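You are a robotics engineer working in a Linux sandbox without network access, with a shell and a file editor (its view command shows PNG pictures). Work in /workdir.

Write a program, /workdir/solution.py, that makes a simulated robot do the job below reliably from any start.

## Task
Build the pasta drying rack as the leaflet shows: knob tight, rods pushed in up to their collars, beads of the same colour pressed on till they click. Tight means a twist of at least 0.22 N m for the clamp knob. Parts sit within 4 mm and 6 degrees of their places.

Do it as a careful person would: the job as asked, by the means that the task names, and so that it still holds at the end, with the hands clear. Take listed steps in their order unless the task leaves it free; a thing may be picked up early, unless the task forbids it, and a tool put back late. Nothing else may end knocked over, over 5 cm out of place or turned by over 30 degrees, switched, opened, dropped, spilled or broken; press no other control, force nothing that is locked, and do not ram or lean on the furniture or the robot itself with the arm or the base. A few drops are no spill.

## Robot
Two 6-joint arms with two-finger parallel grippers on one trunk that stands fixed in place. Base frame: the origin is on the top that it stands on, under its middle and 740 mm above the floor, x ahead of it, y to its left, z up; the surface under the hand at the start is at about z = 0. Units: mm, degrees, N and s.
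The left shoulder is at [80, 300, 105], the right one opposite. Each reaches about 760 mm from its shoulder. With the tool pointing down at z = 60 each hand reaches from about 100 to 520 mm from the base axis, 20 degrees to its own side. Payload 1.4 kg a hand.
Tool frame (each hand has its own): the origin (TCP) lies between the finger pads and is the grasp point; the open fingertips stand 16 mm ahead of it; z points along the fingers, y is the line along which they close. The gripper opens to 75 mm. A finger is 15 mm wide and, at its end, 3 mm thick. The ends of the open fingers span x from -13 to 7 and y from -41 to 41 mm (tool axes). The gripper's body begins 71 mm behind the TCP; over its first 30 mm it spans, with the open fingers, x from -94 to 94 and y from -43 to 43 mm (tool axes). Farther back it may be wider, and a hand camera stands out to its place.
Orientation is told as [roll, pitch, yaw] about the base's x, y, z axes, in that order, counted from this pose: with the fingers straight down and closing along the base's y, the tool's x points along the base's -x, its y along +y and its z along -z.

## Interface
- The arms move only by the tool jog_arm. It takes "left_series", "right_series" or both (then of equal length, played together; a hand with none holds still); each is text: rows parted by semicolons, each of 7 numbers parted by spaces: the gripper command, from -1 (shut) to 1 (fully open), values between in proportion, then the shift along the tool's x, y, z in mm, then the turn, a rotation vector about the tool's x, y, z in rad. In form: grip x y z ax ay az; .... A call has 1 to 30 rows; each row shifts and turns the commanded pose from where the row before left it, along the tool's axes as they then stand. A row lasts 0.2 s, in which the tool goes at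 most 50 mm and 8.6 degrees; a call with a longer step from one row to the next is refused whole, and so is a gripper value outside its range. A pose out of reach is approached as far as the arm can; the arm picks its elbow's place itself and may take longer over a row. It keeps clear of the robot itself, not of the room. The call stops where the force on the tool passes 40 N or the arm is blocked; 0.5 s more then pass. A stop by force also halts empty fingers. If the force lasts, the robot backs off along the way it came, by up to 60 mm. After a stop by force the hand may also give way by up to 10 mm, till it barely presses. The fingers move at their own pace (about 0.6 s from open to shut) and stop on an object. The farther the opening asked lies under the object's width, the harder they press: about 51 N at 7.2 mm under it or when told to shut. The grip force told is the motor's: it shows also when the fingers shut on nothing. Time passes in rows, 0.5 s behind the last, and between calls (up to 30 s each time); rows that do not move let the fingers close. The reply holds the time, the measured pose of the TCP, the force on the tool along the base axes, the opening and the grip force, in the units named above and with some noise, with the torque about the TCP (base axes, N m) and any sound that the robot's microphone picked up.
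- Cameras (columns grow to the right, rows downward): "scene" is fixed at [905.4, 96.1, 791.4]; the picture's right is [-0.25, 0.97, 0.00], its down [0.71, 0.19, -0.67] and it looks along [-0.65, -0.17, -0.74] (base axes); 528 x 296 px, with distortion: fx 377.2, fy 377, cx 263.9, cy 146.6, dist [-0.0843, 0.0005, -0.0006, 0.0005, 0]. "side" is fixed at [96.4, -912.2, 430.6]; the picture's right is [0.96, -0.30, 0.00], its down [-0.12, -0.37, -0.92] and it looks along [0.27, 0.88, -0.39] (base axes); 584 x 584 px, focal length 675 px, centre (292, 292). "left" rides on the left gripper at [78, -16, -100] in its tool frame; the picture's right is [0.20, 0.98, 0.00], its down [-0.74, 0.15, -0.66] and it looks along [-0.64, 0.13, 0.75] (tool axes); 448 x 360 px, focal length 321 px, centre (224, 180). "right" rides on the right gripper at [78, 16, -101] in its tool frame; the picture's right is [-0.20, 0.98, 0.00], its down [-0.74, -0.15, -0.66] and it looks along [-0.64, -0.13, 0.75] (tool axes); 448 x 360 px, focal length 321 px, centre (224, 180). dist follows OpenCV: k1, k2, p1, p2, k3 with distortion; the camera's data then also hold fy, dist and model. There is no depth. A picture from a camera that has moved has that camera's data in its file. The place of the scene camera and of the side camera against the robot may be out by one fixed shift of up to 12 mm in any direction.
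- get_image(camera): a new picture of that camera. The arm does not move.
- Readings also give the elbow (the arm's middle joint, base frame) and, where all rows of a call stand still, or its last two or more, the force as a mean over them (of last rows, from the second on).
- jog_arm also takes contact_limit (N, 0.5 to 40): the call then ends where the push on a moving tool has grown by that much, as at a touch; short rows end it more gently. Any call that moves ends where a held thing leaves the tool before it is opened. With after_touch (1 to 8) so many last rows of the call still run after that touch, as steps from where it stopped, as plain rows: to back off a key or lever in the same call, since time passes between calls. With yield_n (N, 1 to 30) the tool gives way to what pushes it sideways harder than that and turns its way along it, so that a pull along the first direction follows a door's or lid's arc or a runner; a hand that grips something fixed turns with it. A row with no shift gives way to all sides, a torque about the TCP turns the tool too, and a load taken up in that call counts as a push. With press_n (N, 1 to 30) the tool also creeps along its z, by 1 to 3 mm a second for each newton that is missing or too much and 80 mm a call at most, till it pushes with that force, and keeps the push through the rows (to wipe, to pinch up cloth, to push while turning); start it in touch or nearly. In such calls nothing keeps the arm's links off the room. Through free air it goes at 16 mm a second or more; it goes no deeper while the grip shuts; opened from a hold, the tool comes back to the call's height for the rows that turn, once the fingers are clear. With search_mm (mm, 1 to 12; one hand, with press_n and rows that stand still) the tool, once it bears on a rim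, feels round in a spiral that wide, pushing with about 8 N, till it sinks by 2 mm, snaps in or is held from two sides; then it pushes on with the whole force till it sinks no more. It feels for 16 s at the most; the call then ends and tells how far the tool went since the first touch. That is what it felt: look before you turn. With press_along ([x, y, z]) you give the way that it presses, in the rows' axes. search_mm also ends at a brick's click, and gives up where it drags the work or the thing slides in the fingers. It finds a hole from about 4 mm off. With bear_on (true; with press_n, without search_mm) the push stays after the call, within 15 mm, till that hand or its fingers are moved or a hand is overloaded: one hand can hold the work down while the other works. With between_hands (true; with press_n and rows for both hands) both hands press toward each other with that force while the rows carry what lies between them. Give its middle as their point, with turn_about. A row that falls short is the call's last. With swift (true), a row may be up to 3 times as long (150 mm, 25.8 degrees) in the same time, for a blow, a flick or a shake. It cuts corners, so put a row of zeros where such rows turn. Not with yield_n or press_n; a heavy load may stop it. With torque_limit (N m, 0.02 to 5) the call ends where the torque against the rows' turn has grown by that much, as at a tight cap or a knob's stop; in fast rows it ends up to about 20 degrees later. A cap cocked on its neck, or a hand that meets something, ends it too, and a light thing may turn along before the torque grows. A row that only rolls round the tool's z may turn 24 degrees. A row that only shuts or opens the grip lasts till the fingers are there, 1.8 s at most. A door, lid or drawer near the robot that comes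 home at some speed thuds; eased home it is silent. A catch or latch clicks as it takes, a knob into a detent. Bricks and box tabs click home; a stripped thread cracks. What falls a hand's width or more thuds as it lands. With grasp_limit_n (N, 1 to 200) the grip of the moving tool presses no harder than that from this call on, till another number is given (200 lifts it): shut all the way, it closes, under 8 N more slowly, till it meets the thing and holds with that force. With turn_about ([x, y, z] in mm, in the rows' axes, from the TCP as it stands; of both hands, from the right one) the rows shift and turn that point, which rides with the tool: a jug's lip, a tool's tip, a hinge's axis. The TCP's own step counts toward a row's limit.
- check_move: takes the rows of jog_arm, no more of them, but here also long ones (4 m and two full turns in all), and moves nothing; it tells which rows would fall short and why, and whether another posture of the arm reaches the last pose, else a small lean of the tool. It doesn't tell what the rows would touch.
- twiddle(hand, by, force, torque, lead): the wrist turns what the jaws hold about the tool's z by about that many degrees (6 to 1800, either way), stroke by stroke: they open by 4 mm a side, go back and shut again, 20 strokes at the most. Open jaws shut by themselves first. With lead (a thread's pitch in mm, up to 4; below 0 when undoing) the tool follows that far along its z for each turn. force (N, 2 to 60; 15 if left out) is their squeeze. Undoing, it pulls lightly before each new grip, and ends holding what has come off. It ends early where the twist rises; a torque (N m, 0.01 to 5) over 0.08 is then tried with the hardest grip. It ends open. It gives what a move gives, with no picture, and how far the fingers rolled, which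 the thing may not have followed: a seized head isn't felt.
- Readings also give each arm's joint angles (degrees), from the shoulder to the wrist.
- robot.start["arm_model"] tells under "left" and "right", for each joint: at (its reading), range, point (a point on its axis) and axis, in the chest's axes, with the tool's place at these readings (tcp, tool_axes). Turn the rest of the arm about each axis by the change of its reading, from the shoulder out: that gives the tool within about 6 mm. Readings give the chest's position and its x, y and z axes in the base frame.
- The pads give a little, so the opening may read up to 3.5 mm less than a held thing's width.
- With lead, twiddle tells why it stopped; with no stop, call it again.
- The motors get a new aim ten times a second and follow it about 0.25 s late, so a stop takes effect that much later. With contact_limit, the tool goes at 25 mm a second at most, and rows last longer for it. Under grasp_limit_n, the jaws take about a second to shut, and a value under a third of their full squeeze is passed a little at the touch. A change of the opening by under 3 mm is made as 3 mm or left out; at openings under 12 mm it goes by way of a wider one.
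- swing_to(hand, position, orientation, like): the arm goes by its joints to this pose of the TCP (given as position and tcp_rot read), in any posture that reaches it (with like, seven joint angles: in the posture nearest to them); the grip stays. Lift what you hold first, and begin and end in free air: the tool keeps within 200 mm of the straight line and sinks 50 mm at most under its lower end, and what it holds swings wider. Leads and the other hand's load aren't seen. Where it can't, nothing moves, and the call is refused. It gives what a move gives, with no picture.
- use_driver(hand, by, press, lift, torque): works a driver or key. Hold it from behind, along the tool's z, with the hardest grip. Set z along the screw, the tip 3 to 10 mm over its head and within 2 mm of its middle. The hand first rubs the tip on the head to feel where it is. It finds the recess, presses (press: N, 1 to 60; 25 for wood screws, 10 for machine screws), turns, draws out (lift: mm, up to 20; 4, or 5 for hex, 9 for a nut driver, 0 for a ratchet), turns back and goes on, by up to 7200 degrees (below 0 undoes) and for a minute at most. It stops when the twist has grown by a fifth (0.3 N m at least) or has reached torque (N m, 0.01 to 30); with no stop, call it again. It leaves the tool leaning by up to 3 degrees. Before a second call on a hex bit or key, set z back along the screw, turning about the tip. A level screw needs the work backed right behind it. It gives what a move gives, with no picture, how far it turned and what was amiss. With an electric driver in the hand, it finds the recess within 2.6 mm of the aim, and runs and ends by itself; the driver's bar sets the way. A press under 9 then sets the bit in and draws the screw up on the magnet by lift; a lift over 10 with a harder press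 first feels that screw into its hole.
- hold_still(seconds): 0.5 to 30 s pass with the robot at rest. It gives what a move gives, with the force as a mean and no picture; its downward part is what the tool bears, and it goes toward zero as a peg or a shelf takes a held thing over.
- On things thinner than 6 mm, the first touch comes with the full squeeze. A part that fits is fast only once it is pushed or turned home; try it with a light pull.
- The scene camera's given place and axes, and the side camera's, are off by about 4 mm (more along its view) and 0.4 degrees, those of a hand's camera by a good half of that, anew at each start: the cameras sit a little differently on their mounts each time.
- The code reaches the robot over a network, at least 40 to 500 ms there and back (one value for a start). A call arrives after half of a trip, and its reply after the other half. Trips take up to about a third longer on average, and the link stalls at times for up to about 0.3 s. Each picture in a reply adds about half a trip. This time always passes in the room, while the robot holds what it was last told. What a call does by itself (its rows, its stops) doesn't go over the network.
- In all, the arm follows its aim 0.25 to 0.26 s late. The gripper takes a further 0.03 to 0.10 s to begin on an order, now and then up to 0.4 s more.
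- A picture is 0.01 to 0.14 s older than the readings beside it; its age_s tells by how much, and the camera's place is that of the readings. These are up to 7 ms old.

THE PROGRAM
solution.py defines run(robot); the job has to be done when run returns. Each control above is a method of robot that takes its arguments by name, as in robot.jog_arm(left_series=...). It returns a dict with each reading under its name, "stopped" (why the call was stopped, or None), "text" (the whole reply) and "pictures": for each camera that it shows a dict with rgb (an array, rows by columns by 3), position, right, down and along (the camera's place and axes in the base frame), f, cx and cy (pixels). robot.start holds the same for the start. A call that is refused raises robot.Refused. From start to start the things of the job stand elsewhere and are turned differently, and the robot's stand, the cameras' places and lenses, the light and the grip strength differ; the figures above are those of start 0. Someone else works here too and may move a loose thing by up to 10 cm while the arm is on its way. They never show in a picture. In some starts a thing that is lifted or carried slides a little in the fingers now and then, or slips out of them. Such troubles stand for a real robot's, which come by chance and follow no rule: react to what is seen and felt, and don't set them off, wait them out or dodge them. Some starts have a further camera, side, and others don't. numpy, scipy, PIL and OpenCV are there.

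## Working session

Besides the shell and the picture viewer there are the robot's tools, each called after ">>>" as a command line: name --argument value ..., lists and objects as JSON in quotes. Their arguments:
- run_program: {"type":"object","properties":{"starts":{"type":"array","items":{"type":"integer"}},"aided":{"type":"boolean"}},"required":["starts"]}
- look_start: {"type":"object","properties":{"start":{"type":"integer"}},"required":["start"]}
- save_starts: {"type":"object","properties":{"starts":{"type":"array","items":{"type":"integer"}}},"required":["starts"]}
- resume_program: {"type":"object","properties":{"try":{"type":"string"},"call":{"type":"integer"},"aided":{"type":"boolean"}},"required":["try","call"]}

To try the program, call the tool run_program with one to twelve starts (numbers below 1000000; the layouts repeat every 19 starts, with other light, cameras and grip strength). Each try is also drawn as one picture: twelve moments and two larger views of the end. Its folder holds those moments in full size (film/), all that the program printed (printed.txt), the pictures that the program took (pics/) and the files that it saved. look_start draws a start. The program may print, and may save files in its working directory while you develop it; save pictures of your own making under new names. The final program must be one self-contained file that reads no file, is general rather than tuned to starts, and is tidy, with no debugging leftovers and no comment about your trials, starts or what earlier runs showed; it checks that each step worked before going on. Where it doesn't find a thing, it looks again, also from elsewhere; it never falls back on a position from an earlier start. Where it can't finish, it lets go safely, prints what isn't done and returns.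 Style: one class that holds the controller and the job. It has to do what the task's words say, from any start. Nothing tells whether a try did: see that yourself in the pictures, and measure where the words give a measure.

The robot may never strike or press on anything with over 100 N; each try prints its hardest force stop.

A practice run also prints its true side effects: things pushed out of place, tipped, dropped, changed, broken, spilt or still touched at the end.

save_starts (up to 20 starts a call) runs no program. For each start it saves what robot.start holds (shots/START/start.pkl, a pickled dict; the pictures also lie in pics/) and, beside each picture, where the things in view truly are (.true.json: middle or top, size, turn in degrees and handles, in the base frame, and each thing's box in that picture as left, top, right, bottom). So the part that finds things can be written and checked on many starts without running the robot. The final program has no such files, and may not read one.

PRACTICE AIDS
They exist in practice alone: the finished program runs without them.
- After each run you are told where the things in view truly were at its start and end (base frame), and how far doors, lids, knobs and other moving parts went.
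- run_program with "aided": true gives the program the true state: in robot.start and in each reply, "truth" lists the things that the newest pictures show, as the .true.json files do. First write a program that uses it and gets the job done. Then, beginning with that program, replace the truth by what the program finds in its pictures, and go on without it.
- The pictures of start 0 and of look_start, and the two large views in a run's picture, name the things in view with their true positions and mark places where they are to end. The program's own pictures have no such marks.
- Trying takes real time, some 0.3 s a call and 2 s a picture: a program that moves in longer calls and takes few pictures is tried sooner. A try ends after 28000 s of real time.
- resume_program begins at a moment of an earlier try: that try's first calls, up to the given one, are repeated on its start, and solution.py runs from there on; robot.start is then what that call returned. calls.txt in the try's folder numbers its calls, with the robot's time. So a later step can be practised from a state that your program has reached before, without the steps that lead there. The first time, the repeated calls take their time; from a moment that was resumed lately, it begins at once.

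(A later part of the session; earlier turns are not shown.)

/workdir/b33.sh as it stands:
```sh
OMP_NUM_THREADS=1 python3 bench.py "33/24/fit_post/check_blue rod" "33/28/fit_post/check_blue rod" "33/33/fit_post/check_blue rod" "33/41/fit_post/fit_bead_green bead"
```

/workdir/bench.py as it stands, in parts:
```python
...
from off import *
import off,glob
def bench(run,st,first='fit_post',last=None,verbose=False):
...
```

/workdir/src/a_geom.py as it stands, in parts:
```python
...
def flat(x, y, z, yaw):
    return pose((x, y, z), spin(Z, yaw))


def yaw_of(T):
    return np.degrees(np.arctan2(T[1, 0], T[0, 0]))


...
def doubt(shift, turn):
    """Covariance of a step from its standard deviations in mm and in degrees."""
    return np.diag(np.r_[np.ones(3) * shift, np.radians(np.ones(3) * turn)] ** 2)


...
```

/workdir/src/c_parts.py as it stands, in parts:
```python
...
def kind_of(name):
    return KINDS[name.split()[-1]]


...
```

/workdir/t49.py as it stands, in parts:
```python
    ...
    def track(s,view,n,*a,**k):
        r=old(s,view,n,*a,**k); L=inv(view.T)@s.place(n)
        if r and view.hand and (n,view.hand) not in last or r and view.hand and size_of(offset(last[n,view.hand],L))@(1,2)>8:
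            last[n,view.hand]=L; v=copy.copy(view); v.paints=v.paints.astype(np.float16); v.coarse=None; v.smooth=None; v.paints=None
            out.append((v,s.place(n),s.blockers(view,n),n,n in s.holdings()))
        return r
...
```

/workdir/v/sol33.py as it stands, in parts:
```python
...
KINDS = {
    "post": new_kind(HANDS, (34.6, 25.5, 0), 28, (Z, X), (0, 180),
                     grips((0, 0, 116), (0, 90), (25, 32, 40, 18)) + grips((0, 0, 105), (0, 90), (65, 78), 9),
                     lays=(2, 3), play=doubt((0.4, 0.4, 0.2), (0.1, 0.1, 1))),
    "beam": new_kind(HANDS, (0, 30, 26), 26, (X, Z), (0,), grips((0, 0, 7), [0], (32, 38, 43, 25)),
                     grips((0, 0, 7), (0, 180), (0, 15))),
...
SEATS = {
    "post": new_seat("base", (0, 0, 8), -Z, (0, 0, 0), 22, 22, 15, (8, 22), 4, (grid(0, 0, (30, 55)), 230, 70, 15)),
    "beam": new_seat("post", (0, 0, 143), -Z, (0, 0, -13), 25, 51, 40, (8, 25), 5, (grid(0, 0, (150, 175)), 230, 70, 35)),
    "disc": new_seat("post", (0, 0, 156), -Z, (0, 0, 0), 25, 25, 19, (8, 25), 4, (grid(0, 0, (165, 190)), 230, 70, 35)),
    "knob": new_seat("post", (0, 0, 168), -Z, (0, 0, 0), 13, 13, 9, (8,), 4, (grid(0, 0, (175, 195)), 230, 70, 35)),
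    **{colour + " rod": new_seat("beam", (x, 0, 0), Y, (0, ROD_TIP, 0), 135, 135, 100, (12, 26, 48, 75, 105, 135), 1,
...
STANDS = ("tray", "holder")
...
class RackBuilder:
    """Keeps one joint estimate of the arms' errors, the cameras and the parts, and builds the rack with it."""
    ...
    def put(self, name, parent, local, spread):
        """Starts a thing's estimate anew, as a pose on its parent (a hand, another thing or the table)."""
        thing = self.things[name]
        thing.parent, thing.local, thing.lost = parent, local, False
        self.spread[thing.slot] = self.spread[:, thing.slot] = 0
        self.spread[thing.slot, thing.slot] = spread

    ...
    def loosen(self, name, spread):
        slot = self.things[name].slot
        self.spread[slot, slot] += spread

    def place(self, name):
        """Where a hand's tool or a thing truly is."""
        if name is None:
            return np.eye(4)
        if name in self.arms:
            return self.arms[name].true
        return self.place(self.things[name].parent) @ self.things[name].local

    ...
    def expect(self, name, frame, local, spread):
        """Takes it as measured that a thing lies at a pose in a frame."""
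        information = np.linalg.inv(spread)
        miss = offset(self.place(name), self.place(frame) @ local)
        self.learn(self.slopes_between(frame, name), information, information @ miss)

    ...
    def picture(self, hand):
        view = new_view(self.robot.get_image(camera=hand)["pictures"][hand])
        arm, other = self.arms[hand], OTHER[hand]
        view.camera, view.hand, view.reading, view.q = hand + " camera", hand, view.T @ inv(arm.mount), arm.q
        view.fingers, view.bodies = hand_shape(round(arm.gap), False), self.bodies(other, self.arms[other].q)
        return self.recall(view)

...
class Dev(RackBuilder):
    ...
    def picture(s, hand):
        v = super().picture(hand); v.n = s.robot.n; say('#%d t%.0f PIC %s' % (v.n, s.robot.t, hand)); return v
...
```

View /workdir/v/a.png

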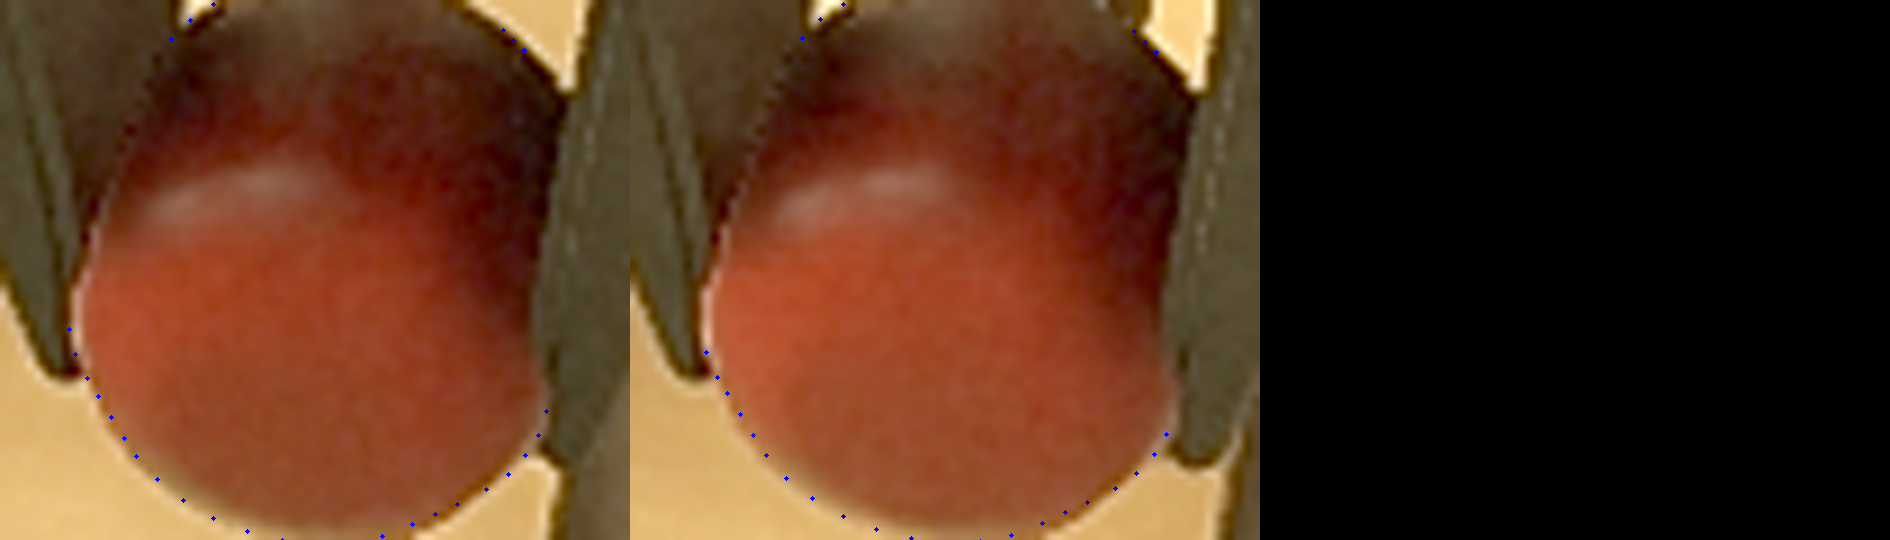

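```bash
cd /workdir && cat > var.py <<'EOF'
# variants for the bench, chosen by V=
V=os.environ.get('V','')
if 'b' in V:
    _look=RackBuilder.look
    RackBuilder.look=lambda s,hand,*names: _look(s,hand,*(('base',) if 'post' in names and 'post' in s.fitted else ()),*names)
if 'r' in V:
    def allow(s):
        if 'knob' in s.fitted:
            s.loosen('base',doubt((.4,.4,.1),(.4,.4,.2))); s.loosen('beam',doubt(.1,(.1,.1,.8)))
    def renew(s,but=None):
        s.loosen('base',doubt((1,1,1),(1,1,.5))); T=s.place('base')
        s.expect('base',None,flat(*T[:2,3],0,yaw_of(T)),doubt((50,50,.2),(.05,.05,50)))
        for name in s.fitted & {"post", "beam"} - {but}:
            yaw = np.clip(yaw_of(s.things[name].local), -3, 3)
            s.put(name, SEATS[name].parent, SEATS[name].local @ flat(0, 0, 0, yaw), kind_of(name).play)
    RackBuilder.allow_for_play=allow; RackBuilder.renew_rack=renew
if 'd' in V:
    import off; _sd=sight_doubt; off.sight_doubt=lambda v,f:6*_sd(v,f)
if 'p' in V:
    KINDS['post'].play=doubt((.3,.3,.2),(.1,.1,.5))
EOF
sed -i "s|^import off,glob|import off,glob\nexec(open('/workdir/var.py').read())|" bench.py
for v in b r br brd brdp; do echo $v; V=$v SWELL=0.01 sh b33.sh | tail -2; done
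```

```text
b
postF m[0.3,-0.2,-0.4,-0.7] s[1.1,1.6,0.4,1.1] | beamH m[1.5,0.4,0.5,-0.1] s[1.0,0.6,0.9,0.4] | beamF m[0.8,-0.2,0.3,0.0] s[0.7,1.1,0.6,0.5] | rodH m[0.6,-0.8,0.3,0.0] s[0.9,1.3,1.2,0.0] | rodF m[0.9,-0.8,0.3,0.0] s[0.7,1.3,1.0,0.0] | beadH m[0.7,-0.4,0.2,0.0] s[0.6,1.2,1.2,0.0]
entry post m[-0.2, -0.3] rms[0.5, 1.0] | beam m[-0.1, 0.7] rms[1.1, 1.7] | disc m[-0.1, 0.3] rms[0.5, 0.3] | knob m[0.4, 0.0] rms[1.0, 0.3] | rod m[0.8, 0.9] rms[1.5, 2.3] | bead m[-0.1, 1.1] rms[0.3, 1.2]
r
postF m[0.4,-0.1,-0.8,-0.5] s[0.9,1.5,0.2,1.3] | beamH m[1.4,0.4,0.4,-0.0] s[0.9,0.6,0.9,0.4] | beamF m[0.8,-0.3,0.0,0.1] s[0.7,1.1,0.5,0.4] | rodH m[0.6,-1.0,0.1,0.0] s[1.0,1.2,1.2,0.0] | rodF m[0.9,-1.0,0.1,0.0] s[0.8,1.2,0.8,0.0] | beadH m[0.7,-0.5,0.1,0.0] s[0.6,1.0,1.1,0.0]
entry post m[-0.3, -0.4] rms[0.5, 1.0] | beam m[0.2, 0.3] rms[1.1, 1.7] | disc m[-0.1, 0.4] rms[0.5, 0.4] | knob m[0.5, 0.2] rms[1.0, 0.3] | rod m[0.6, 1.2] rms[1.4, 2.4] | bead m[-0.2, 1.2] rms[0.3, 1.3]
br
postF m[0.4,-0.2,-0.8,-0.6] s[1.2,1.6,0.2,1.1] | beamH m[1.5,0.4,0.3,-0.1] s[1.0,0.6,0.9,0.4] | beamF m[0.7,-0.4,-0.1,0.0] s[0.8,1.1,0.5,0.4] | rodH m[0.5,-1.1,-0.0,0.0] s[0.9,1.3,1.2,0.0] | rodF m[0.7,-1.1,-0.0,0.0] s[0.6,1.2,0.8,0.0] | beadH m[0.5,-0.6,-0.0,0.0] s[0.5,1.1,1.0,0.0]
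entry post m[-0.3, -0.4] rms[0.5, 1.0] | beam m[-0.2, 1.0] rms[1.4, 2.0] | disc m[-0.2, 0.4] rms[0.4, 0.5] | knob m[0.5, 0.1] rms[1.0, 0.3] | rod m[0.7, 1.1] rms[1.5, 2.4] | bead m[-0.1, 1.2] rms[0.3, 1.3]
brd
postF m[0.4,-0.3,-0.8,-0.6] s[1.2,1.6,0.2,1.1] | beamH m[1.5,0.3,0.4,-0.1] s[1.0,0.7,0.9,0.4] | beamF m[0.7,-0.4,-0.1,0.0] s[0.8,1.1,0.4,0.5] | rodH m[0.5,-1.1,-0.0,0.0] s[1.0,1.3,1.2,0.0] | rodF m[0.7,-1.0,-0.1,0.0] s[0.7,1.2,0.7,0.0] | beadH m[0.5,-0.7,-0.1,0.0] s[0.7,1.1,1.0,0.0]
entry post m[-0.3, -0.3] rms[0.4, 0.8] | beam m[-0.4, 1.4] rms[1.9, 2.7] | disc m[-0.1, 0.3] rms[0.4, 0.3] | knob m[0.5, 0.2] rms[1.0, 0.3] | rod m[0.8, 1.0] rms[1.4, 2.4] | bead m[-0.1, 1.2] rms[0.3, 1.3]
brdp
postF m[0.4,-0.3,-0.8,-0.4] s[1.2,1.6,0.2,0.8] | beamH m[1.5,0.3,0.4,-0.1] s[0.9,0.7,0.9,0.4] | beamF m[0.6,-0.4,-0.1,0.0] s[0.8,1.1,0.4,0.5] | rodH m[0.4,-1.1,-0.0,0.0] s[1.0,1.3,1.2,0.0] | rodF m[0.7,-1.0,-0.1,0.0] s[0.7,1.1,0.7,0.0] | beadH m[0.5,-0.8,-0.1,0.0] s[0.7,1.1,1.0,0.0]
entry post m[-0.3, -0.3] rms[0.4, 0.8] | beam m[-0.4, 1.5] rms[1.9, 2.7] | disc m[-0.3, 0.6] rms[0.4, 0.8] | knob m[0.5, 0.1] rms[1.0, 0.3] | rod m[0.8, 1.0] rms[1.4, 2.4] | bead m[-0.1, 1.2] rms[0.3, 1.3]
```

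```bash
cd /workdir && cat >> var.py <<'EOF'
if 'n' in V:
    def behold(s,hand):
        view=s.picture(hand)
        for name in filter(s.known,STANDS):
            if np.linalg.norm(s.place(name)[:3,3]-view.T[:3,3])<430: s.track(view,name)
        return view
    RackBuilder.behold=behold
EOF
cat > b33b.sh <<'EOF'
OMP_NUM_THREADS=1 python3 bench.py "33/24/fit_post/fit_disc" "33/28/fit_post/fit_disc" "33/33/fit_post/fit_disc" "33/41/fit_post/fit_disc"
EOF
for v in p pn brpn brdpn; do echo $v; V=$v SWELL=0.01 sh b33b.sh | head -5; done; V=brdp SWELL=0.01 python3 -c "
from bench import *
bench(33,24,'fit_post','fit_disc',True)" | sed 's/  */ /g' | head -48 | tail -34
```

```text
p
24 post [0.4,1.1] y-0.3 | beam [0.7,-1.1] y0.6
28 post [-0.3,-0.0] y-0.6 | beam [0.8,-0.7] y1.8
33 post [-0.6,-1.3] y1.1 | beam [0.7,0.1] y1.3
41 post [-0.4,-1.1] y0.2 | beam [-1.4,2.7] y1.0
postF m[0.5,0.5,-0.5,-0.2] s[1.2,2.0,0.1,1.4] | beamH m[1.3,0.4,0.5,-0.1] s[0.9,0.6,0.9,0.4]
pn
24 post [0.4,1.1] y-0.4 | beam [0.8,-0.9] y0.5
28 post [-0.3,-0.0] y-0.6 | beam [0.8,-1.0] y1.6
33 post [-0.6,-1.1] y0.9 | beam [0.3,0.3] y1.1
41 post [-0.4,-1.0] y0.2 | beam [-0.6,1.6] y0.9
postF m[0.3,0.5,-0.5,-0.1] s[0.7,1.4,0.1,1.3] | beamH m[1.1,0.4,0.5,-0.1] s[0.9,0.7,0.6,0.4]
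brpn
24 post [0.4,1.1] y-0.4 | beam [1.0,0.0] y1.0
28 post [-0.4,-0.1] y-0.6 | beam [0.6,-0.1] y1.5
33 post [-0.6,-1.2] y0.9 | beam [-0.2,0.6] y0.8
41 post [-0.3,-1.1] y0.2 | beam [-1.0,2.1] y0.5
postF m[0.7,0.5,-0.8,-0.1] s[0.7,1.3,0.1,0.9] | beamH m[1.3,0.6,0.2,-0.1] s[0.8,0.7,0.6,0.4]
brdpn
24 post [0.2,0.8] y-0.4 | beam [1.0,0.3] y1.0
28 post [-0.3,-0.0] y-0.7 | beam [0.6,-0.1] y1.4
33 post [-0.6,-1.0] y0.9 | beam [0.2,0.4] y0.8
41 post [-0.4,-0.7] y0.3 | beam [-1.1,2.2] y0.4
postF m[0.8,0.3,-0.8,0.0] s[0.8,1.1,0.1,1.0] | beamH m[1.4,0.3,0.3,-0.1] s[0.7,0.8,0.6,0.4]
 post True m0.94 n54 d[ 0.2 0.7 -0.2] [ 0.2 -0. -0.2] -> [312.6 -34.2 22.7] y7.0 t0.5
#51 t0 PIC left
 base True m0.98 n47 d[0.1 0.3 0.4] [-0.1 0. -0. ] -> [312.5 -35.3 0.1] y7.4 t0.0
 post True m0.87 n36 d[-0.3 -0.3 0.1] [-0.1 -0. 0.3] -> [312.6 -34.4 22.8] y7.0 t0.5
#54 t0 PIC right
 base True m0.72 n224 d[ 0.2 0.5 -0.2] [0.3 0. 0. ] -> [312.5 -35.2 0.1] y7.4 t0.0
 post True m0.88 n40 d[ 0.3 0. -0.9] [0.1 0. 0. ] -> [312.5 -34.9 7.6] y7.0 t0.1
#55 t0 PIC left
 base True m0.99 n52 d[-0.2 0.1 0.2] [-0.1 0.1 -0.1] -> [312.4 -35.2 0.1] y7.3 t0.0
 post True m0.85 n36 d[-0.2 -0.1 0.1] [-0. -0.1 0.3] -> [312.4 -35. 8. ] y7.1 t0.2
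#62 t0 PIC right
 beam True m0.77 n162 d[ 0.6 -0.7 -0.4] [0.1 0.1 0. ] -> [331. 112.7 28.9] y-0.4 t0.1
#64 t0 PIC right
 beam True m0.72 n107 d[ 0.7 -1.3 -1. ] [ 0. 0.2 -0.1] -> [331. 112.5 28.9] y-0.4 t0.1
#70 t0 PIC right
 beam True m0.75 n37 d[ 0.2 -0.5 -0.6] [0.1 0.4 0.2] -> [330. 110.3 51.1] y-0.3 t1.1
#73 t0 PIC left
 post True m0.78 n137 d[-0.7 0.7 0.6] [-0.3 0.4 -0.4] -> [312.5 -35.2 8.1] y7.1 t0.1
 beam True m0.82 n103 d[0.1 2.7 0.8] [ 0.2 -0. 0.1] -> [310.5 -32. 212.8] y7.3 t0.6
#74 t0 PIC right
 beam True m0.75 n40 d[0.2 0.3 0.1] [-0.1 -0.2 0.1] -> [310.7 -31.9 212.7] y7.2 t0.6
#76 t0 PIC left
 post True m0.75 n102 d[-0.6 0.7 0.3] [-0.1 0.3 0.1] -> [312.6 -35. 8. ] y7.1 t0.1
 beam True m0.83 n145 d[-0.1 1.3 -0.1] [ 0.1 0.1 -0. ] -> [311.3 -35.5 183.8] y8.8 t0.9
#77 t0 PIC right
 beam True m0.75 n40 d[0. 0.2 0.1] [-0. -0.1 0. ] -> [311.4 -35.8 183.7] y8.7 t1.0
#86 t0 PIC left
 post True m0.78 n105 d[-0.8 0.7 0. ] [-0.1 0.2 0.1] -> [312.5 -34.9 8. ] y7.2 t0.1
 beam True m0.84 n141 d[0. 1.1 0.1] [0.1 0. 0.2] -> [312.2 -34.5 184.5] y8.7 t0.3
#87 t0 PIC right
 beam True m0.78 n40 d[-0. 0.2 0.1] [ 0. -0. 0.] -> [312.4 -34.2 185.1] y8.7 t0.3
#94 t0 PIC left
 post True m0.78 n107 d[-0.6 0.7 0.1] [-0.1 0.2 0.4] -> [312.4 -34.8 8. ] y7.3 t0.1
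 beam True m0.84 n140 d[-0.2 1.2 -0.3] [0.1 0. 0. ] -> [311.8 -33. 185.5] y9.2 t0.0Traceback (most recent call last):
  File "<string>", line 3, in <module>
    bench(33,24,'fit_post','fit_disc',True)
    ~~~~~^^^^^^^^^^^^^^^^^^^^^^^^^^^^^^^^^^
  File "/workdir/bench.py", line 39, in bench
    getattr(c,op)(*a)
    ~~~~~~~~~~~~~^^^^
  File "<string>", line 5, in <lambda>
  File "src", line 1170, in look
  File "src", line 2203, in track
  File "src", line 2187, in say
BrokenPipeError: [Errno 32] Broken pipe
Exception ignored on flushing sys.stdout:
BrokenPipeError: [Errno 32] Broken pipe
```

```bash
cd /workdir && for v in brpn brdpn rpn; do echo $v; V=$v SWELL=0.01 sh b33.sh > v/o.txt; tail -2 v/o.txt; grep -o "[bgyr]r \[[^]]*\]" v/o.txt | python3 -c "
import sys,numpy as np
a=np.array([eval(l[3:]) for l in sys.stdin]); a=a[a[:,1]<2.4]; print(len(a),a.mean(0).round(1),np.sqrt((a**2).mean(0)).round(2))"; done
```

```text
brpn
postF m[0.2,0.1,-0.8,-0.3] s[0.8,1.1,0.2,0.8] | beamH m[1.3,0.6,0.2,-0.1] s[0.8,0.7,0.6,0.4] | beamF m[0.5,-0.2,-0.2,0.1] s[0.7,1.0,0.4,0.5] | rodH m[0.3,-0.9,-0.2,0.0] s[0.8,1.1,1.0,0.0] | rodF m[0.5,-0.9,-0.0,0.0] s[0.5,1.0,0.7,0.0] | beadH m[0.4,-0.7,-0.1,0.0] s[0.5,1.0,1.0,0.0]
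entry post m[-0.2, -0.3] rms[0.4, 1.0] | beam m[0.1, 0.7] rms[0.8, 1.1] | disc m[-0.1, 0.3] rms[0.5, 0.4] | knob m[0.4, 0.0] rms[1.0, 0.3] | rod m[0.9, 1.0] rms[1.5, 2.4] | bead m[-0.1, 1.1] rms[0.2, 1.2]
16 [ 0.6 -1. ] [1.24 1.26]
brdpn
postF m[0.2,-0.0,-0.8,-0.3] s[0.9,1.1,0.1,0.8] | beamH m[1.4,0.3,0.3,-0.1] s[0.7,0.8,0.6,0.4] | beamF m[0.5,-0.3,-0.2,0.0] s[0.8,1.1,0.4,0.5] | rodH m[0.2,-1.0,-0.2,0.0] s[0.9,1.1,1.0,0.0] | rodF m[0.5,-0.8,-0.1,0.0] s[0.7,1.0,0.7,0.0] | beadH m[0.4,-1.0,-0.1,0.0] s[0.7,1.0,1.0,0.0]
entry post m[-0.3, -0.2] rms[0.4, 0.7] | beam m[0.2, 0.7] rms[0.8, 1.1] | disc m[-0.1, 0.2] rms[0.5, 0.3] | knob m[0.4, 0.1] rms[1.0, 0.4] | rod m[0.9, 0.9] rms[1.5, 2.4] | bead m[-0.1, 1.0] rms[0.2, 1.1]
16 [ 0.7 -1. ] [1.34 1.29]
rpn
postF m[0.2,0.1,-0.8,-0.7] s[0.8,1.1,0.1,1.2] | beamH m[1.4,0.4,0.3,-0.1] s[0.7,0.7,0.7,0.4] | beamF m[0.5,-0.2,-0.0,0.0] s[0.7,0.9,0.4,0.5] | rodH m[0.3,-0.9,-0.0,0.0] s[0.8,1.0,1.0,0.0] | rodF m[0.5,-0.9,0.1,0.0] s[0.7,0.9,0.8,0.0] | beadH m[0.3,-0.5,0.2,0.0] s[0.6,1.0,1.1,0.0]
entry post m[-0.2, -0.3] rms[0.4, 1.0] | beam m[0.4, 0.1] rms[0.7, 1.0] | disc m[-0.1, 0.4] rms[0.5, 0.4] | knob m[0.4, 0.2] rms[1.1, 0.3] | rod m[0.7, 1.1] rms[1.4, 2.4] | bead m[-0.1, 1.1] rms[0.2, 1.3]
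16 [ 0.6 -0.8] [1.19 1.16]
```

```bash
cd /workdir && ls && wc -l src/*.py && cat mk.sh && cat ed.py && cp src_bak33/b_vision.py src/b_vision.py && cat src/a_geom.py
```

```text
__pycache__
adv.py
b33.sh
b33b.sh
bench.py
cal5.pkl
cal5b.pkl
cr.py
dev.py
devh.py
dims.json
ed.py
ex1.py
ex10.py
ex11.py
ex12.py
ex13.py
ex14.py
ex15.py
ex16.py
ex17.py
ex18.py
ex2.py
ex3.py
ex4.py
ex5.py
ex6.py
ex7.py
ex8.py
ex9.py
ex_head.py
fitdims.py
kin.py
lg.sh
lib.py
mk.sh
mock.py
mont.py
off.py
oprec.py
pics
rerec.py
runs
s_chk.py
sh.py
shapes_dev.py
shots
solution.py
src
src_bak31
src_bak33
st.sh
start0
sv.py
t1.py
t10.py
t11.py
t12.py
t13.py
t14.py
t15.py
t16.py
t17.py
t18.py
t19.py
t2.py
t20.py
t21.py
t22.py
t23.py
t24.py
t25.py
t26.py
t27.py
t28.py
t29.py
t3.py
t30.py
t31.py
t32.py
t33.py
t34.py
t35.py
t4.py
t40.py
t41.py
t42.py
t43.py
t44.py
t45.py
t46.py
t47.py
t48.py
t49.py
t5.py
t50.py
t51.py
t5b.py
t6.py
t7.py
t8.py
t9.py
v
var.py
   331 src/a_geom.py
   190 src/b_vision.py
   235 src/c_parts.py
   118 src/d_arm.py
   296 src/e_see.py
   255 src/f_move.py
   116 src/g_find.py
   179 src/h_hands.py
   222 src/i_fit.py
   222 src/j_job.py
     4 src/z_run.py
  2168 total
#!/bin/bash
# mk.sh            -> final program;  mk.sh dev [script.py] -> with logging harness
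cd /workdir; cat src/[a-z]_*.py > solution.py
if [ "$1" = dev ]; then cat devh.py >> solution.py; [ -n "$2" ] && cat "$2" >> solution.py; fi
python3 -m py_compile solution.py && wc -l solution.py
def sub(f, a, b):
    s=open('/workdir/src/'+f).read(); assert s.count(a)==1,(f,a,s.count(a))
    open('/workdir/src/'+f,'w').write(s.replace(a,b))
def cut(f, a, b, new):
    s=open('/workdir/src/'+f).read(); i=s.index(a); j=s.index(b,i) if b else len(s)
    open('/workdir/src/'+f,'w').write(s[:i]+new+s[j:])
"""Builds the pasta drying rack: post, beam, disc, knob, four rods and four beads."""
from functools import lru_cache
from itertools import groupby, islice, product
from types import SimpleNamespace

import cv2
import numpy as np
from scipy.linalg import block_diag
from scipy.sparse.csgraph import dijkstra
from scipy.spatial import ConvexHull
from scipy.spatial.transform import Rotation

X, Y, Z = np.eye(3)
TOOL_DOWN = np.diag([-1.0, 1.0, -1.0])
PAINTS = ("any", "tray", "wood", "brown", "dark", "paper", "red", "yellow", "green", "blue")


def need(condition, complaint):
    """Ends the present attempt at a step unless the condition holds."""
    if not condition:
        raise RuntimeError(complaint)


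# ---------------------------------------------------------------- poses (4 x 4, mm)

def unit(v):
    v = np.asarray(v, float)
    return v / np.maximum(np.linalg.norm(v, axis=-1, keepdims=True), 1e-12)


def rot(vector):
    """Rotation matrix of a rotation vector in radians."""
    return cv2.Rodrigues(np.asarray(vector, float))[0]


def spin(axis, degrees):
    return rot(unit(axis) * np.radians(degrees))


def rotvec(R):
    if R.trace() < -0.9:
        return Rotation.from_matrix(R).as_rotvec()
    skew = np.array([R[2, 1] - R[1, 2], R[0, 2] - R[2, 0], R[1, 0] - R[0, 1]])
    return unit(skew) * np.arctan2(np.sqrt(skew @ skew), R.trace() - 1)


def angle(a, b):
    return np.degrees(np.arccos(np.clip(unit(a) @ unit(b), -1, 1)))


def wrap(degrees, period=360.0):
    return (degrees + period / 2) % period - period / 2


def align(a, b):
    """The least rotation that takes direction a to direction b."""
    return spin(np.cross(a, b), angle(a, b))


def pose(p=(0, 0, 0), R=None):
    T = np.eye(4)
    T[:3, 3] = p
    if R is not None:
        T[:3, :3] = R
    return T


def flat(x, y, z, yaw):
    return pose((x, y, z), spin(Z, yaw))


def yaw_of(T):
    return np.degrees(np.arctan2(T[1, 0], T[0, 0]))


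def inv(T):
    return pose(-T[:3, :3].T @ T[:3, 3], T[:3, :3].T)


def apply(T, points):
    return np.asarray(points, float) @ T[:3, :3].T + T[:3, 3]


def nudge(T, step):
    """T shifted and turned along its own axes."""
    return T @ pose(step[:3], rot(step[3:]))


def offset(A, B):
    """The step for which nudge(A, step) is B."""
    D = inv(A) @ B
    return np.r_[D[:3, 3], rotvec(D[:3, :3])]


def adjoint(T):
    """Turns a small step along T's own axes into the same motion told in the base frame."""
    A = block_diag(T[:3, :3], T[:3, :3])
    A[:3, 3:] = np.cross(T[:3, 3], T[:3, :3].T).T
    return A


def doubt(shift, turn):
    """Covariance of a step from its standard deviations in mm and in degrees."""
    return np.diag(np.r_[np.ones(3) * shift, np.radians(np.ones(3) * turn)] ** 2)


def level_doubt(T, shift, turn):
    """The same for a thing at T, with the deviations told along the base frame's axes."""
    axes = adjoint(pose(R=T[:3, :3].T))
    return axes @ doubt(shift, turn) @ axes.T


def surprise(step, spread):
    return step @ np.linalg.solve(spread, step)


def size_of(step):
    """A step's length in mm and its turn in degrees."""
    return np.array([np.linalg.norm(step[:3]), np.degrees(np.linalg.norm(step[3:]))])


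def shifted(T, v):
    return pose(v) @ T


def turned(T, R, pivot):
    """T turned by R about a point of the base frame."""
    return pose(pivot - R @ pivot, R) @ T


def blend(A, B, share):
    step = rotvec(A[:3, :3].T @ B[:3, :3]) * share
    return pose(A[:3, 3] + share * (B[:3, 3] - A[:3, 3]), A[:3, :3] @ rot(step))


def heading(yaw, lean, roll=0.0):
    """Tool axes with the fingers leaning from straight down toward the compass direction yaw."""
    return spin(Z, yaw) @ spin(Y, -lean) @ spin(X, roll) @ TOOL_DOWN


# ---------------------------------------------------------------- shapes

def new_shape(paint="any"):
    """Convex solids (as planes) with a cloud of their surface points, sharp edges and round surfaces."""
    return SimpleNamespace(solids=[], cloud=np.zeros((0, 3)), centre=np.zeros(3), radius=0.0,
                           paint=PAINTS.index(paint), edges=np.zeros((0, 18)), rounds=np.zeros((0, 10)))


def add_solid(shape, corners, spacing=5.0):
    hull = ConvexHull(corners)
    shape.solids.append(np.unique(hull.equations.round(4), axis=0))
    points = [hull.points[hull.vertices]]
    for face, corner in product(range(len(hull.simplices)), range(3)):
        if hull.equations[face, :3] @ hull.equations[hull.neighbors[face, corner], :3] < 0.9999:
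            a, b = hull.points[np.delete(hull.simplices[face], corner)]
            points.append(np.linspace(a, b, int(np.linalg.norm(b - a) / spacing) + 2))
    points = np.vstack(points)
    shape.cloud = np.vstack([shape.cloud, points[np.unique(points // (0.7 * spacing), axis=0, return_index=True)[1]]])
    shape.low, shape.high = shape.cloud.min(0), shape.cloud.max(0)
    shape.centre, shape.radius = (shape.low + shape.high) / 2, np.linalg.norm(shape.high - shape.low) / 2


def add_edge_points(shape, paint, *columns, soft=False, bevel=0.0):
    """Columns: point, tangent, the normals of the two faces, the side on which the paint lies.

    A soft edge shows only where it is the silhouette. bevel is the radius to which the edge is rounded."""
    rows = np.hstack(np.broadcast_arrays(*columns))
    shape.edges = np.vstack([shape.edges, np.c_[rows, np.tile((PAINTS.index(paint), soft, bevel), (len(rows), 1))]])


def add_edge(shape, paint, a, b, face_a, face_b, inward, bevel=0.0):
    a, b = np.asarray(a, float), np.asarray(b, float)
    length = np.linalg.norm(b - a)
    end = min(1.5 / length, 0.2)
    points = a + np.linspace(end, 1 - end, int(np.clip(length / 2, 3, 36)))[:, None] * (b - a)
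    add_edge_points(shape, paint, points, unit(b - a), face_a, face_b, inward, bevel=bevel)


def add_outline(shape, paint, corners, normal, inside=True):
    """A mark or a hole on a flat face; the paint lies inside or outside of it."""
    corners = np.asarray(corners, float)
    for a, b in zip(corners, np.roll(corners, -1, axis=0)):
        across = unit(np.cross(normal, b - a))
        across *= np.sign(across @ (corners.mean(0) - a)) * (1 if inside else -1)
        add_edge(shape, paint, a, b, normal, normal, across)


def add_box(shape, paint, low, high, bevel=0.0, bottom=True):
    ends = np.array([low, high], float)
    add_solid(shape, grid(*ends.T))
    for k in range(3):
        i, j = (k + 1) % 3, (k + 2) % 3
        for si, sj in ((0, 0), (0, 1), (1, 0), (1, 1)):
            a, b = ends.copy()
            a[i] = b[i] = ends[si, i]
            a[j] = b[j] = ends[sj, j]
            faces = np.eye(3)[i] * (2 * si - 1), np.eye(3)[j] * (2 * sj - 1)
            if bottom or max(a[2], b[2]) > ends[0, 2]:
                add_edge(shape, paint, a, b, *faces, -faces[0] - faces[1], bevel)


def ring(axis, count):
    u = unit(np.cross(axis, X if abs(axis[0]) < 0.9 else Y))
    turn = np.linspace(0, 2 * np.pi, count, endpoint=False)[:, None]
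    return np.cos(turn) * u + np.sin(turn) * np.cross(axis, u)


def add_circle(shape, paint, centre, axis, radius, inside=True):
    """A round mark or hole on a flat face whose normal is the axis."""
    out = ring(axis, int(np.clip(4 * radius, 14, 48)))
    add_edge_points(shape, paint, centre + radius * out, np.cross(axis, out), axis, axis, -out if inside else out)


def add_lathe(shape, paint, axis, profile, rims=(), soft=()):
    """A convex turned body from (place on the axis, radius) pairs; rims lists its sharp corners, soft its round ones."""
    profile = np.asarray(profile, float)
    add_solid(shape, np.vstack([z * axis + r * ring(axis, 12) for z, r in profile]))
    steps = np.diff(profile, axis=0)
    normals = np.vstack([(0, -1), unit(np.c_[steps[:, 0], -steps[:, 1]]), (0, 1)])
    for start, step, normal in zip(profile, steps, normals[1:]):
        count = int(np.clip(np.hypot(*step) / 1.5, 1, 40))
        for z, r in start + (np.arange(count)[:, None] + 0.5) / count * step:
            shape.rounds = np.vstack([shape.rounds, np.r_[z * axis, axis, r, normal, PAINTS.index(paint)]])
    for i in (*rims, *soft):
        z, r = profile[i]
        out = ring(axis, int(np.clip(4 * r, 14, 60)))
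        faces = [nr * out + nz * axis for nr, nz in normals[i:i + 2]]
        add_edge_points(shape, paint, z * axis + r * out, np.cross(axis, out), *faces, -faces[0] - faces[1],
                        soft=i in soft)


def grid(xs, ys, zs):
    return np.stack(np.meshgrid(xs, ys, zs, indexing="ij"), -1).reshape(-1, 3).astype(float)


def rectangle(half_x, half_y, z):
    return grid([-half_x, half_x], [-half_y, half_y], z)[[0, 1, 3, 2]]


def visible_edges(shape, eye):
    """Points on the edges that face the eye, the directions out of their paint, and the paints."""
    E = shape.edges
    sight = unit(eye - E[:, :3])
    across = np.cross(E[:, 3:6], sight)
    across *= -np.sign((across * E[:, 12:15]).sum(1, keepdims=True) + 1e-9)
    marks = (E[:, 6:9] == E[:, 9:12]).all(1)
    facing = np.array([(sight * E[:, 6:9]).sum(1), (sight * E[:, 9:12]).sum(1)])
    keep = np.where(E[:, 16], facing.prod(0) < 0, facing.max(0) > np.where(marks, 0.3, 0.1))
    keep &= np.linalg.norm(across, axis=1) > 0.15
    corner = E[:, 6:9] + E[:, 9:12]
    points = E[:, :3] + E[:, 17:] * (unit(np.where(facing.prod(0)[:, None] < 0, across, corner)) - corner)
    rows = [np.c_[points[keep], unit(across[keep]), E[keep, 15]]]
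    S = shape.rounds
    sight, axis = eye - S[:, :3], S[:, 3:6]
    height = (sight * axis).sum(1)
    side = sight - height[:, None] * axis
    cosine = (S[:, 6] - S[:, 8] * height / S[:, 7]) / np.maximum(np.linalg.norm(side, axis=1), 1e-6)
    keep = np.abs(cosine) < 0.97
    S, axis, side, cosine = S[keep], axis[keep], unit(side[keep]), cosine[keep, None]
    for sign in (1, -1):
        out = cosine * side + sign * np.sqrt(1 - cosine ** 2) * np.cross(axis, side)
        rows.append(np.c_[S[:, :3] + S[:, 6:7] * out, S[:, 7:8] * out + S[:, 8:9] * axis, S[:, 9]])
    rows = np.vstack(rows)
    return rows[:, :3], rows[:, 3:6], rows[:, 6].astype(int)


def hidden(eye, points, blockers):
    """Which points lie behind one of the blockers, given as (shape, pose, margin)."""
    result = np.zeros(len(points), bool)
    for shape, T, margin in blockers:
        start, rays = apply(inv(T), eye), (points - eye) @ T[:3, :3]
        share = np.clip(rays @ (shape.centre - start) / (rays * rays).sum(1), 0, 1)[:, None]
        if not (np.linalg.norm(start + share * rays - shape.centre, axis=1) < shape.radius + 2).any():
            continue
        for planes in shape.solids:
            height = planes[:, :3] @ start + planes[:, 3] - margin
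            slope = rays @ planes[:, :3].T
            slope[np.abs(slope) < 1e-9] = 1e-9
            cross = -height / slope
            enter = np.maximum(np.where(slope < 0, cross, 0).max(1), 0)
            leave = np.minimum(np.where(slope > 0, cross, 1).min(1), 1)
            result |= enter < leave
    return result


def gap_between(first, second, limit):
    """About how far two bodies, given as (shape, pose), are apart, as far as that is under the limit."""
    centres = [apply(T, shape.centre) for shape, T in (first, second)]
    if np.linalg.norm(centres[0] - centres[1]) > first[0].radius + second[0].radius + limit:
        return limit
    for (shape, T), (other, U) in ((first, second), (second, first)):
        points = apply(inv(T) @ U, other.cloud)
        points = points[((points > shape.low - max(limit, 0)) & (points < shape.high + max(limit, 0))).all(1)]
        if len(points):
            limit = min(limit, *((points @ planes[:, :3].T + planes[:, 3]).max(1).min() for planes in shape.solids))
    return limit


# ---------------------------------------------------------------- pictures

def project(view, points):
    local = apply(inv(view.T), points)
    depth = np.maximum(local[..., 2:], 1e-3)
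    return local[..., :2] / depth * view.f + view.centre


def in_frame(view, pixels, border=2):
    height, width = view.rgb.shape[:2]
    return ((pixels >= border) & (pixels <= (width - 1 - border, height - 1 - border))).all(-1)


def ray(view, pixel):
    pixel = np.asarray(pixel, float)
    local = np.concatenate([(pixel - view.centre) / view.f, np.ones(pixel.shape[:-1] + (1,))], axis=-1)
    return unit(local @ view.T[:3, :3].T)


def on_level(view, pixel, z):
    """Where the sight line of a pixel meets the level z."""
    sight = ray(view, pixel)
    return view.T[:3, 3] + sight * (z - view.T[2, 3]) / np.minimum(sight[..., 2:], -1e-3)


def sample(image, pixels):
    """Interpolated values of an image at an array of pixel places."""
    places = np.clip(pixels, -9, 9999).astype(np.float32).reshape(-1, 1, 2)
    parts = [cv2.remap(image, places[i:i + 30000], None, cv2.INTER_LINEAR, borderMode=cv2.BORDER_REPLICATE)
             for i in range(0, len(places), 30000)]
    values = np.concatenate(parts) if parts else np.zeros(0, np.float32)
    return values.reshape(pixels.shape[:-1] + image.shape[2:])
```

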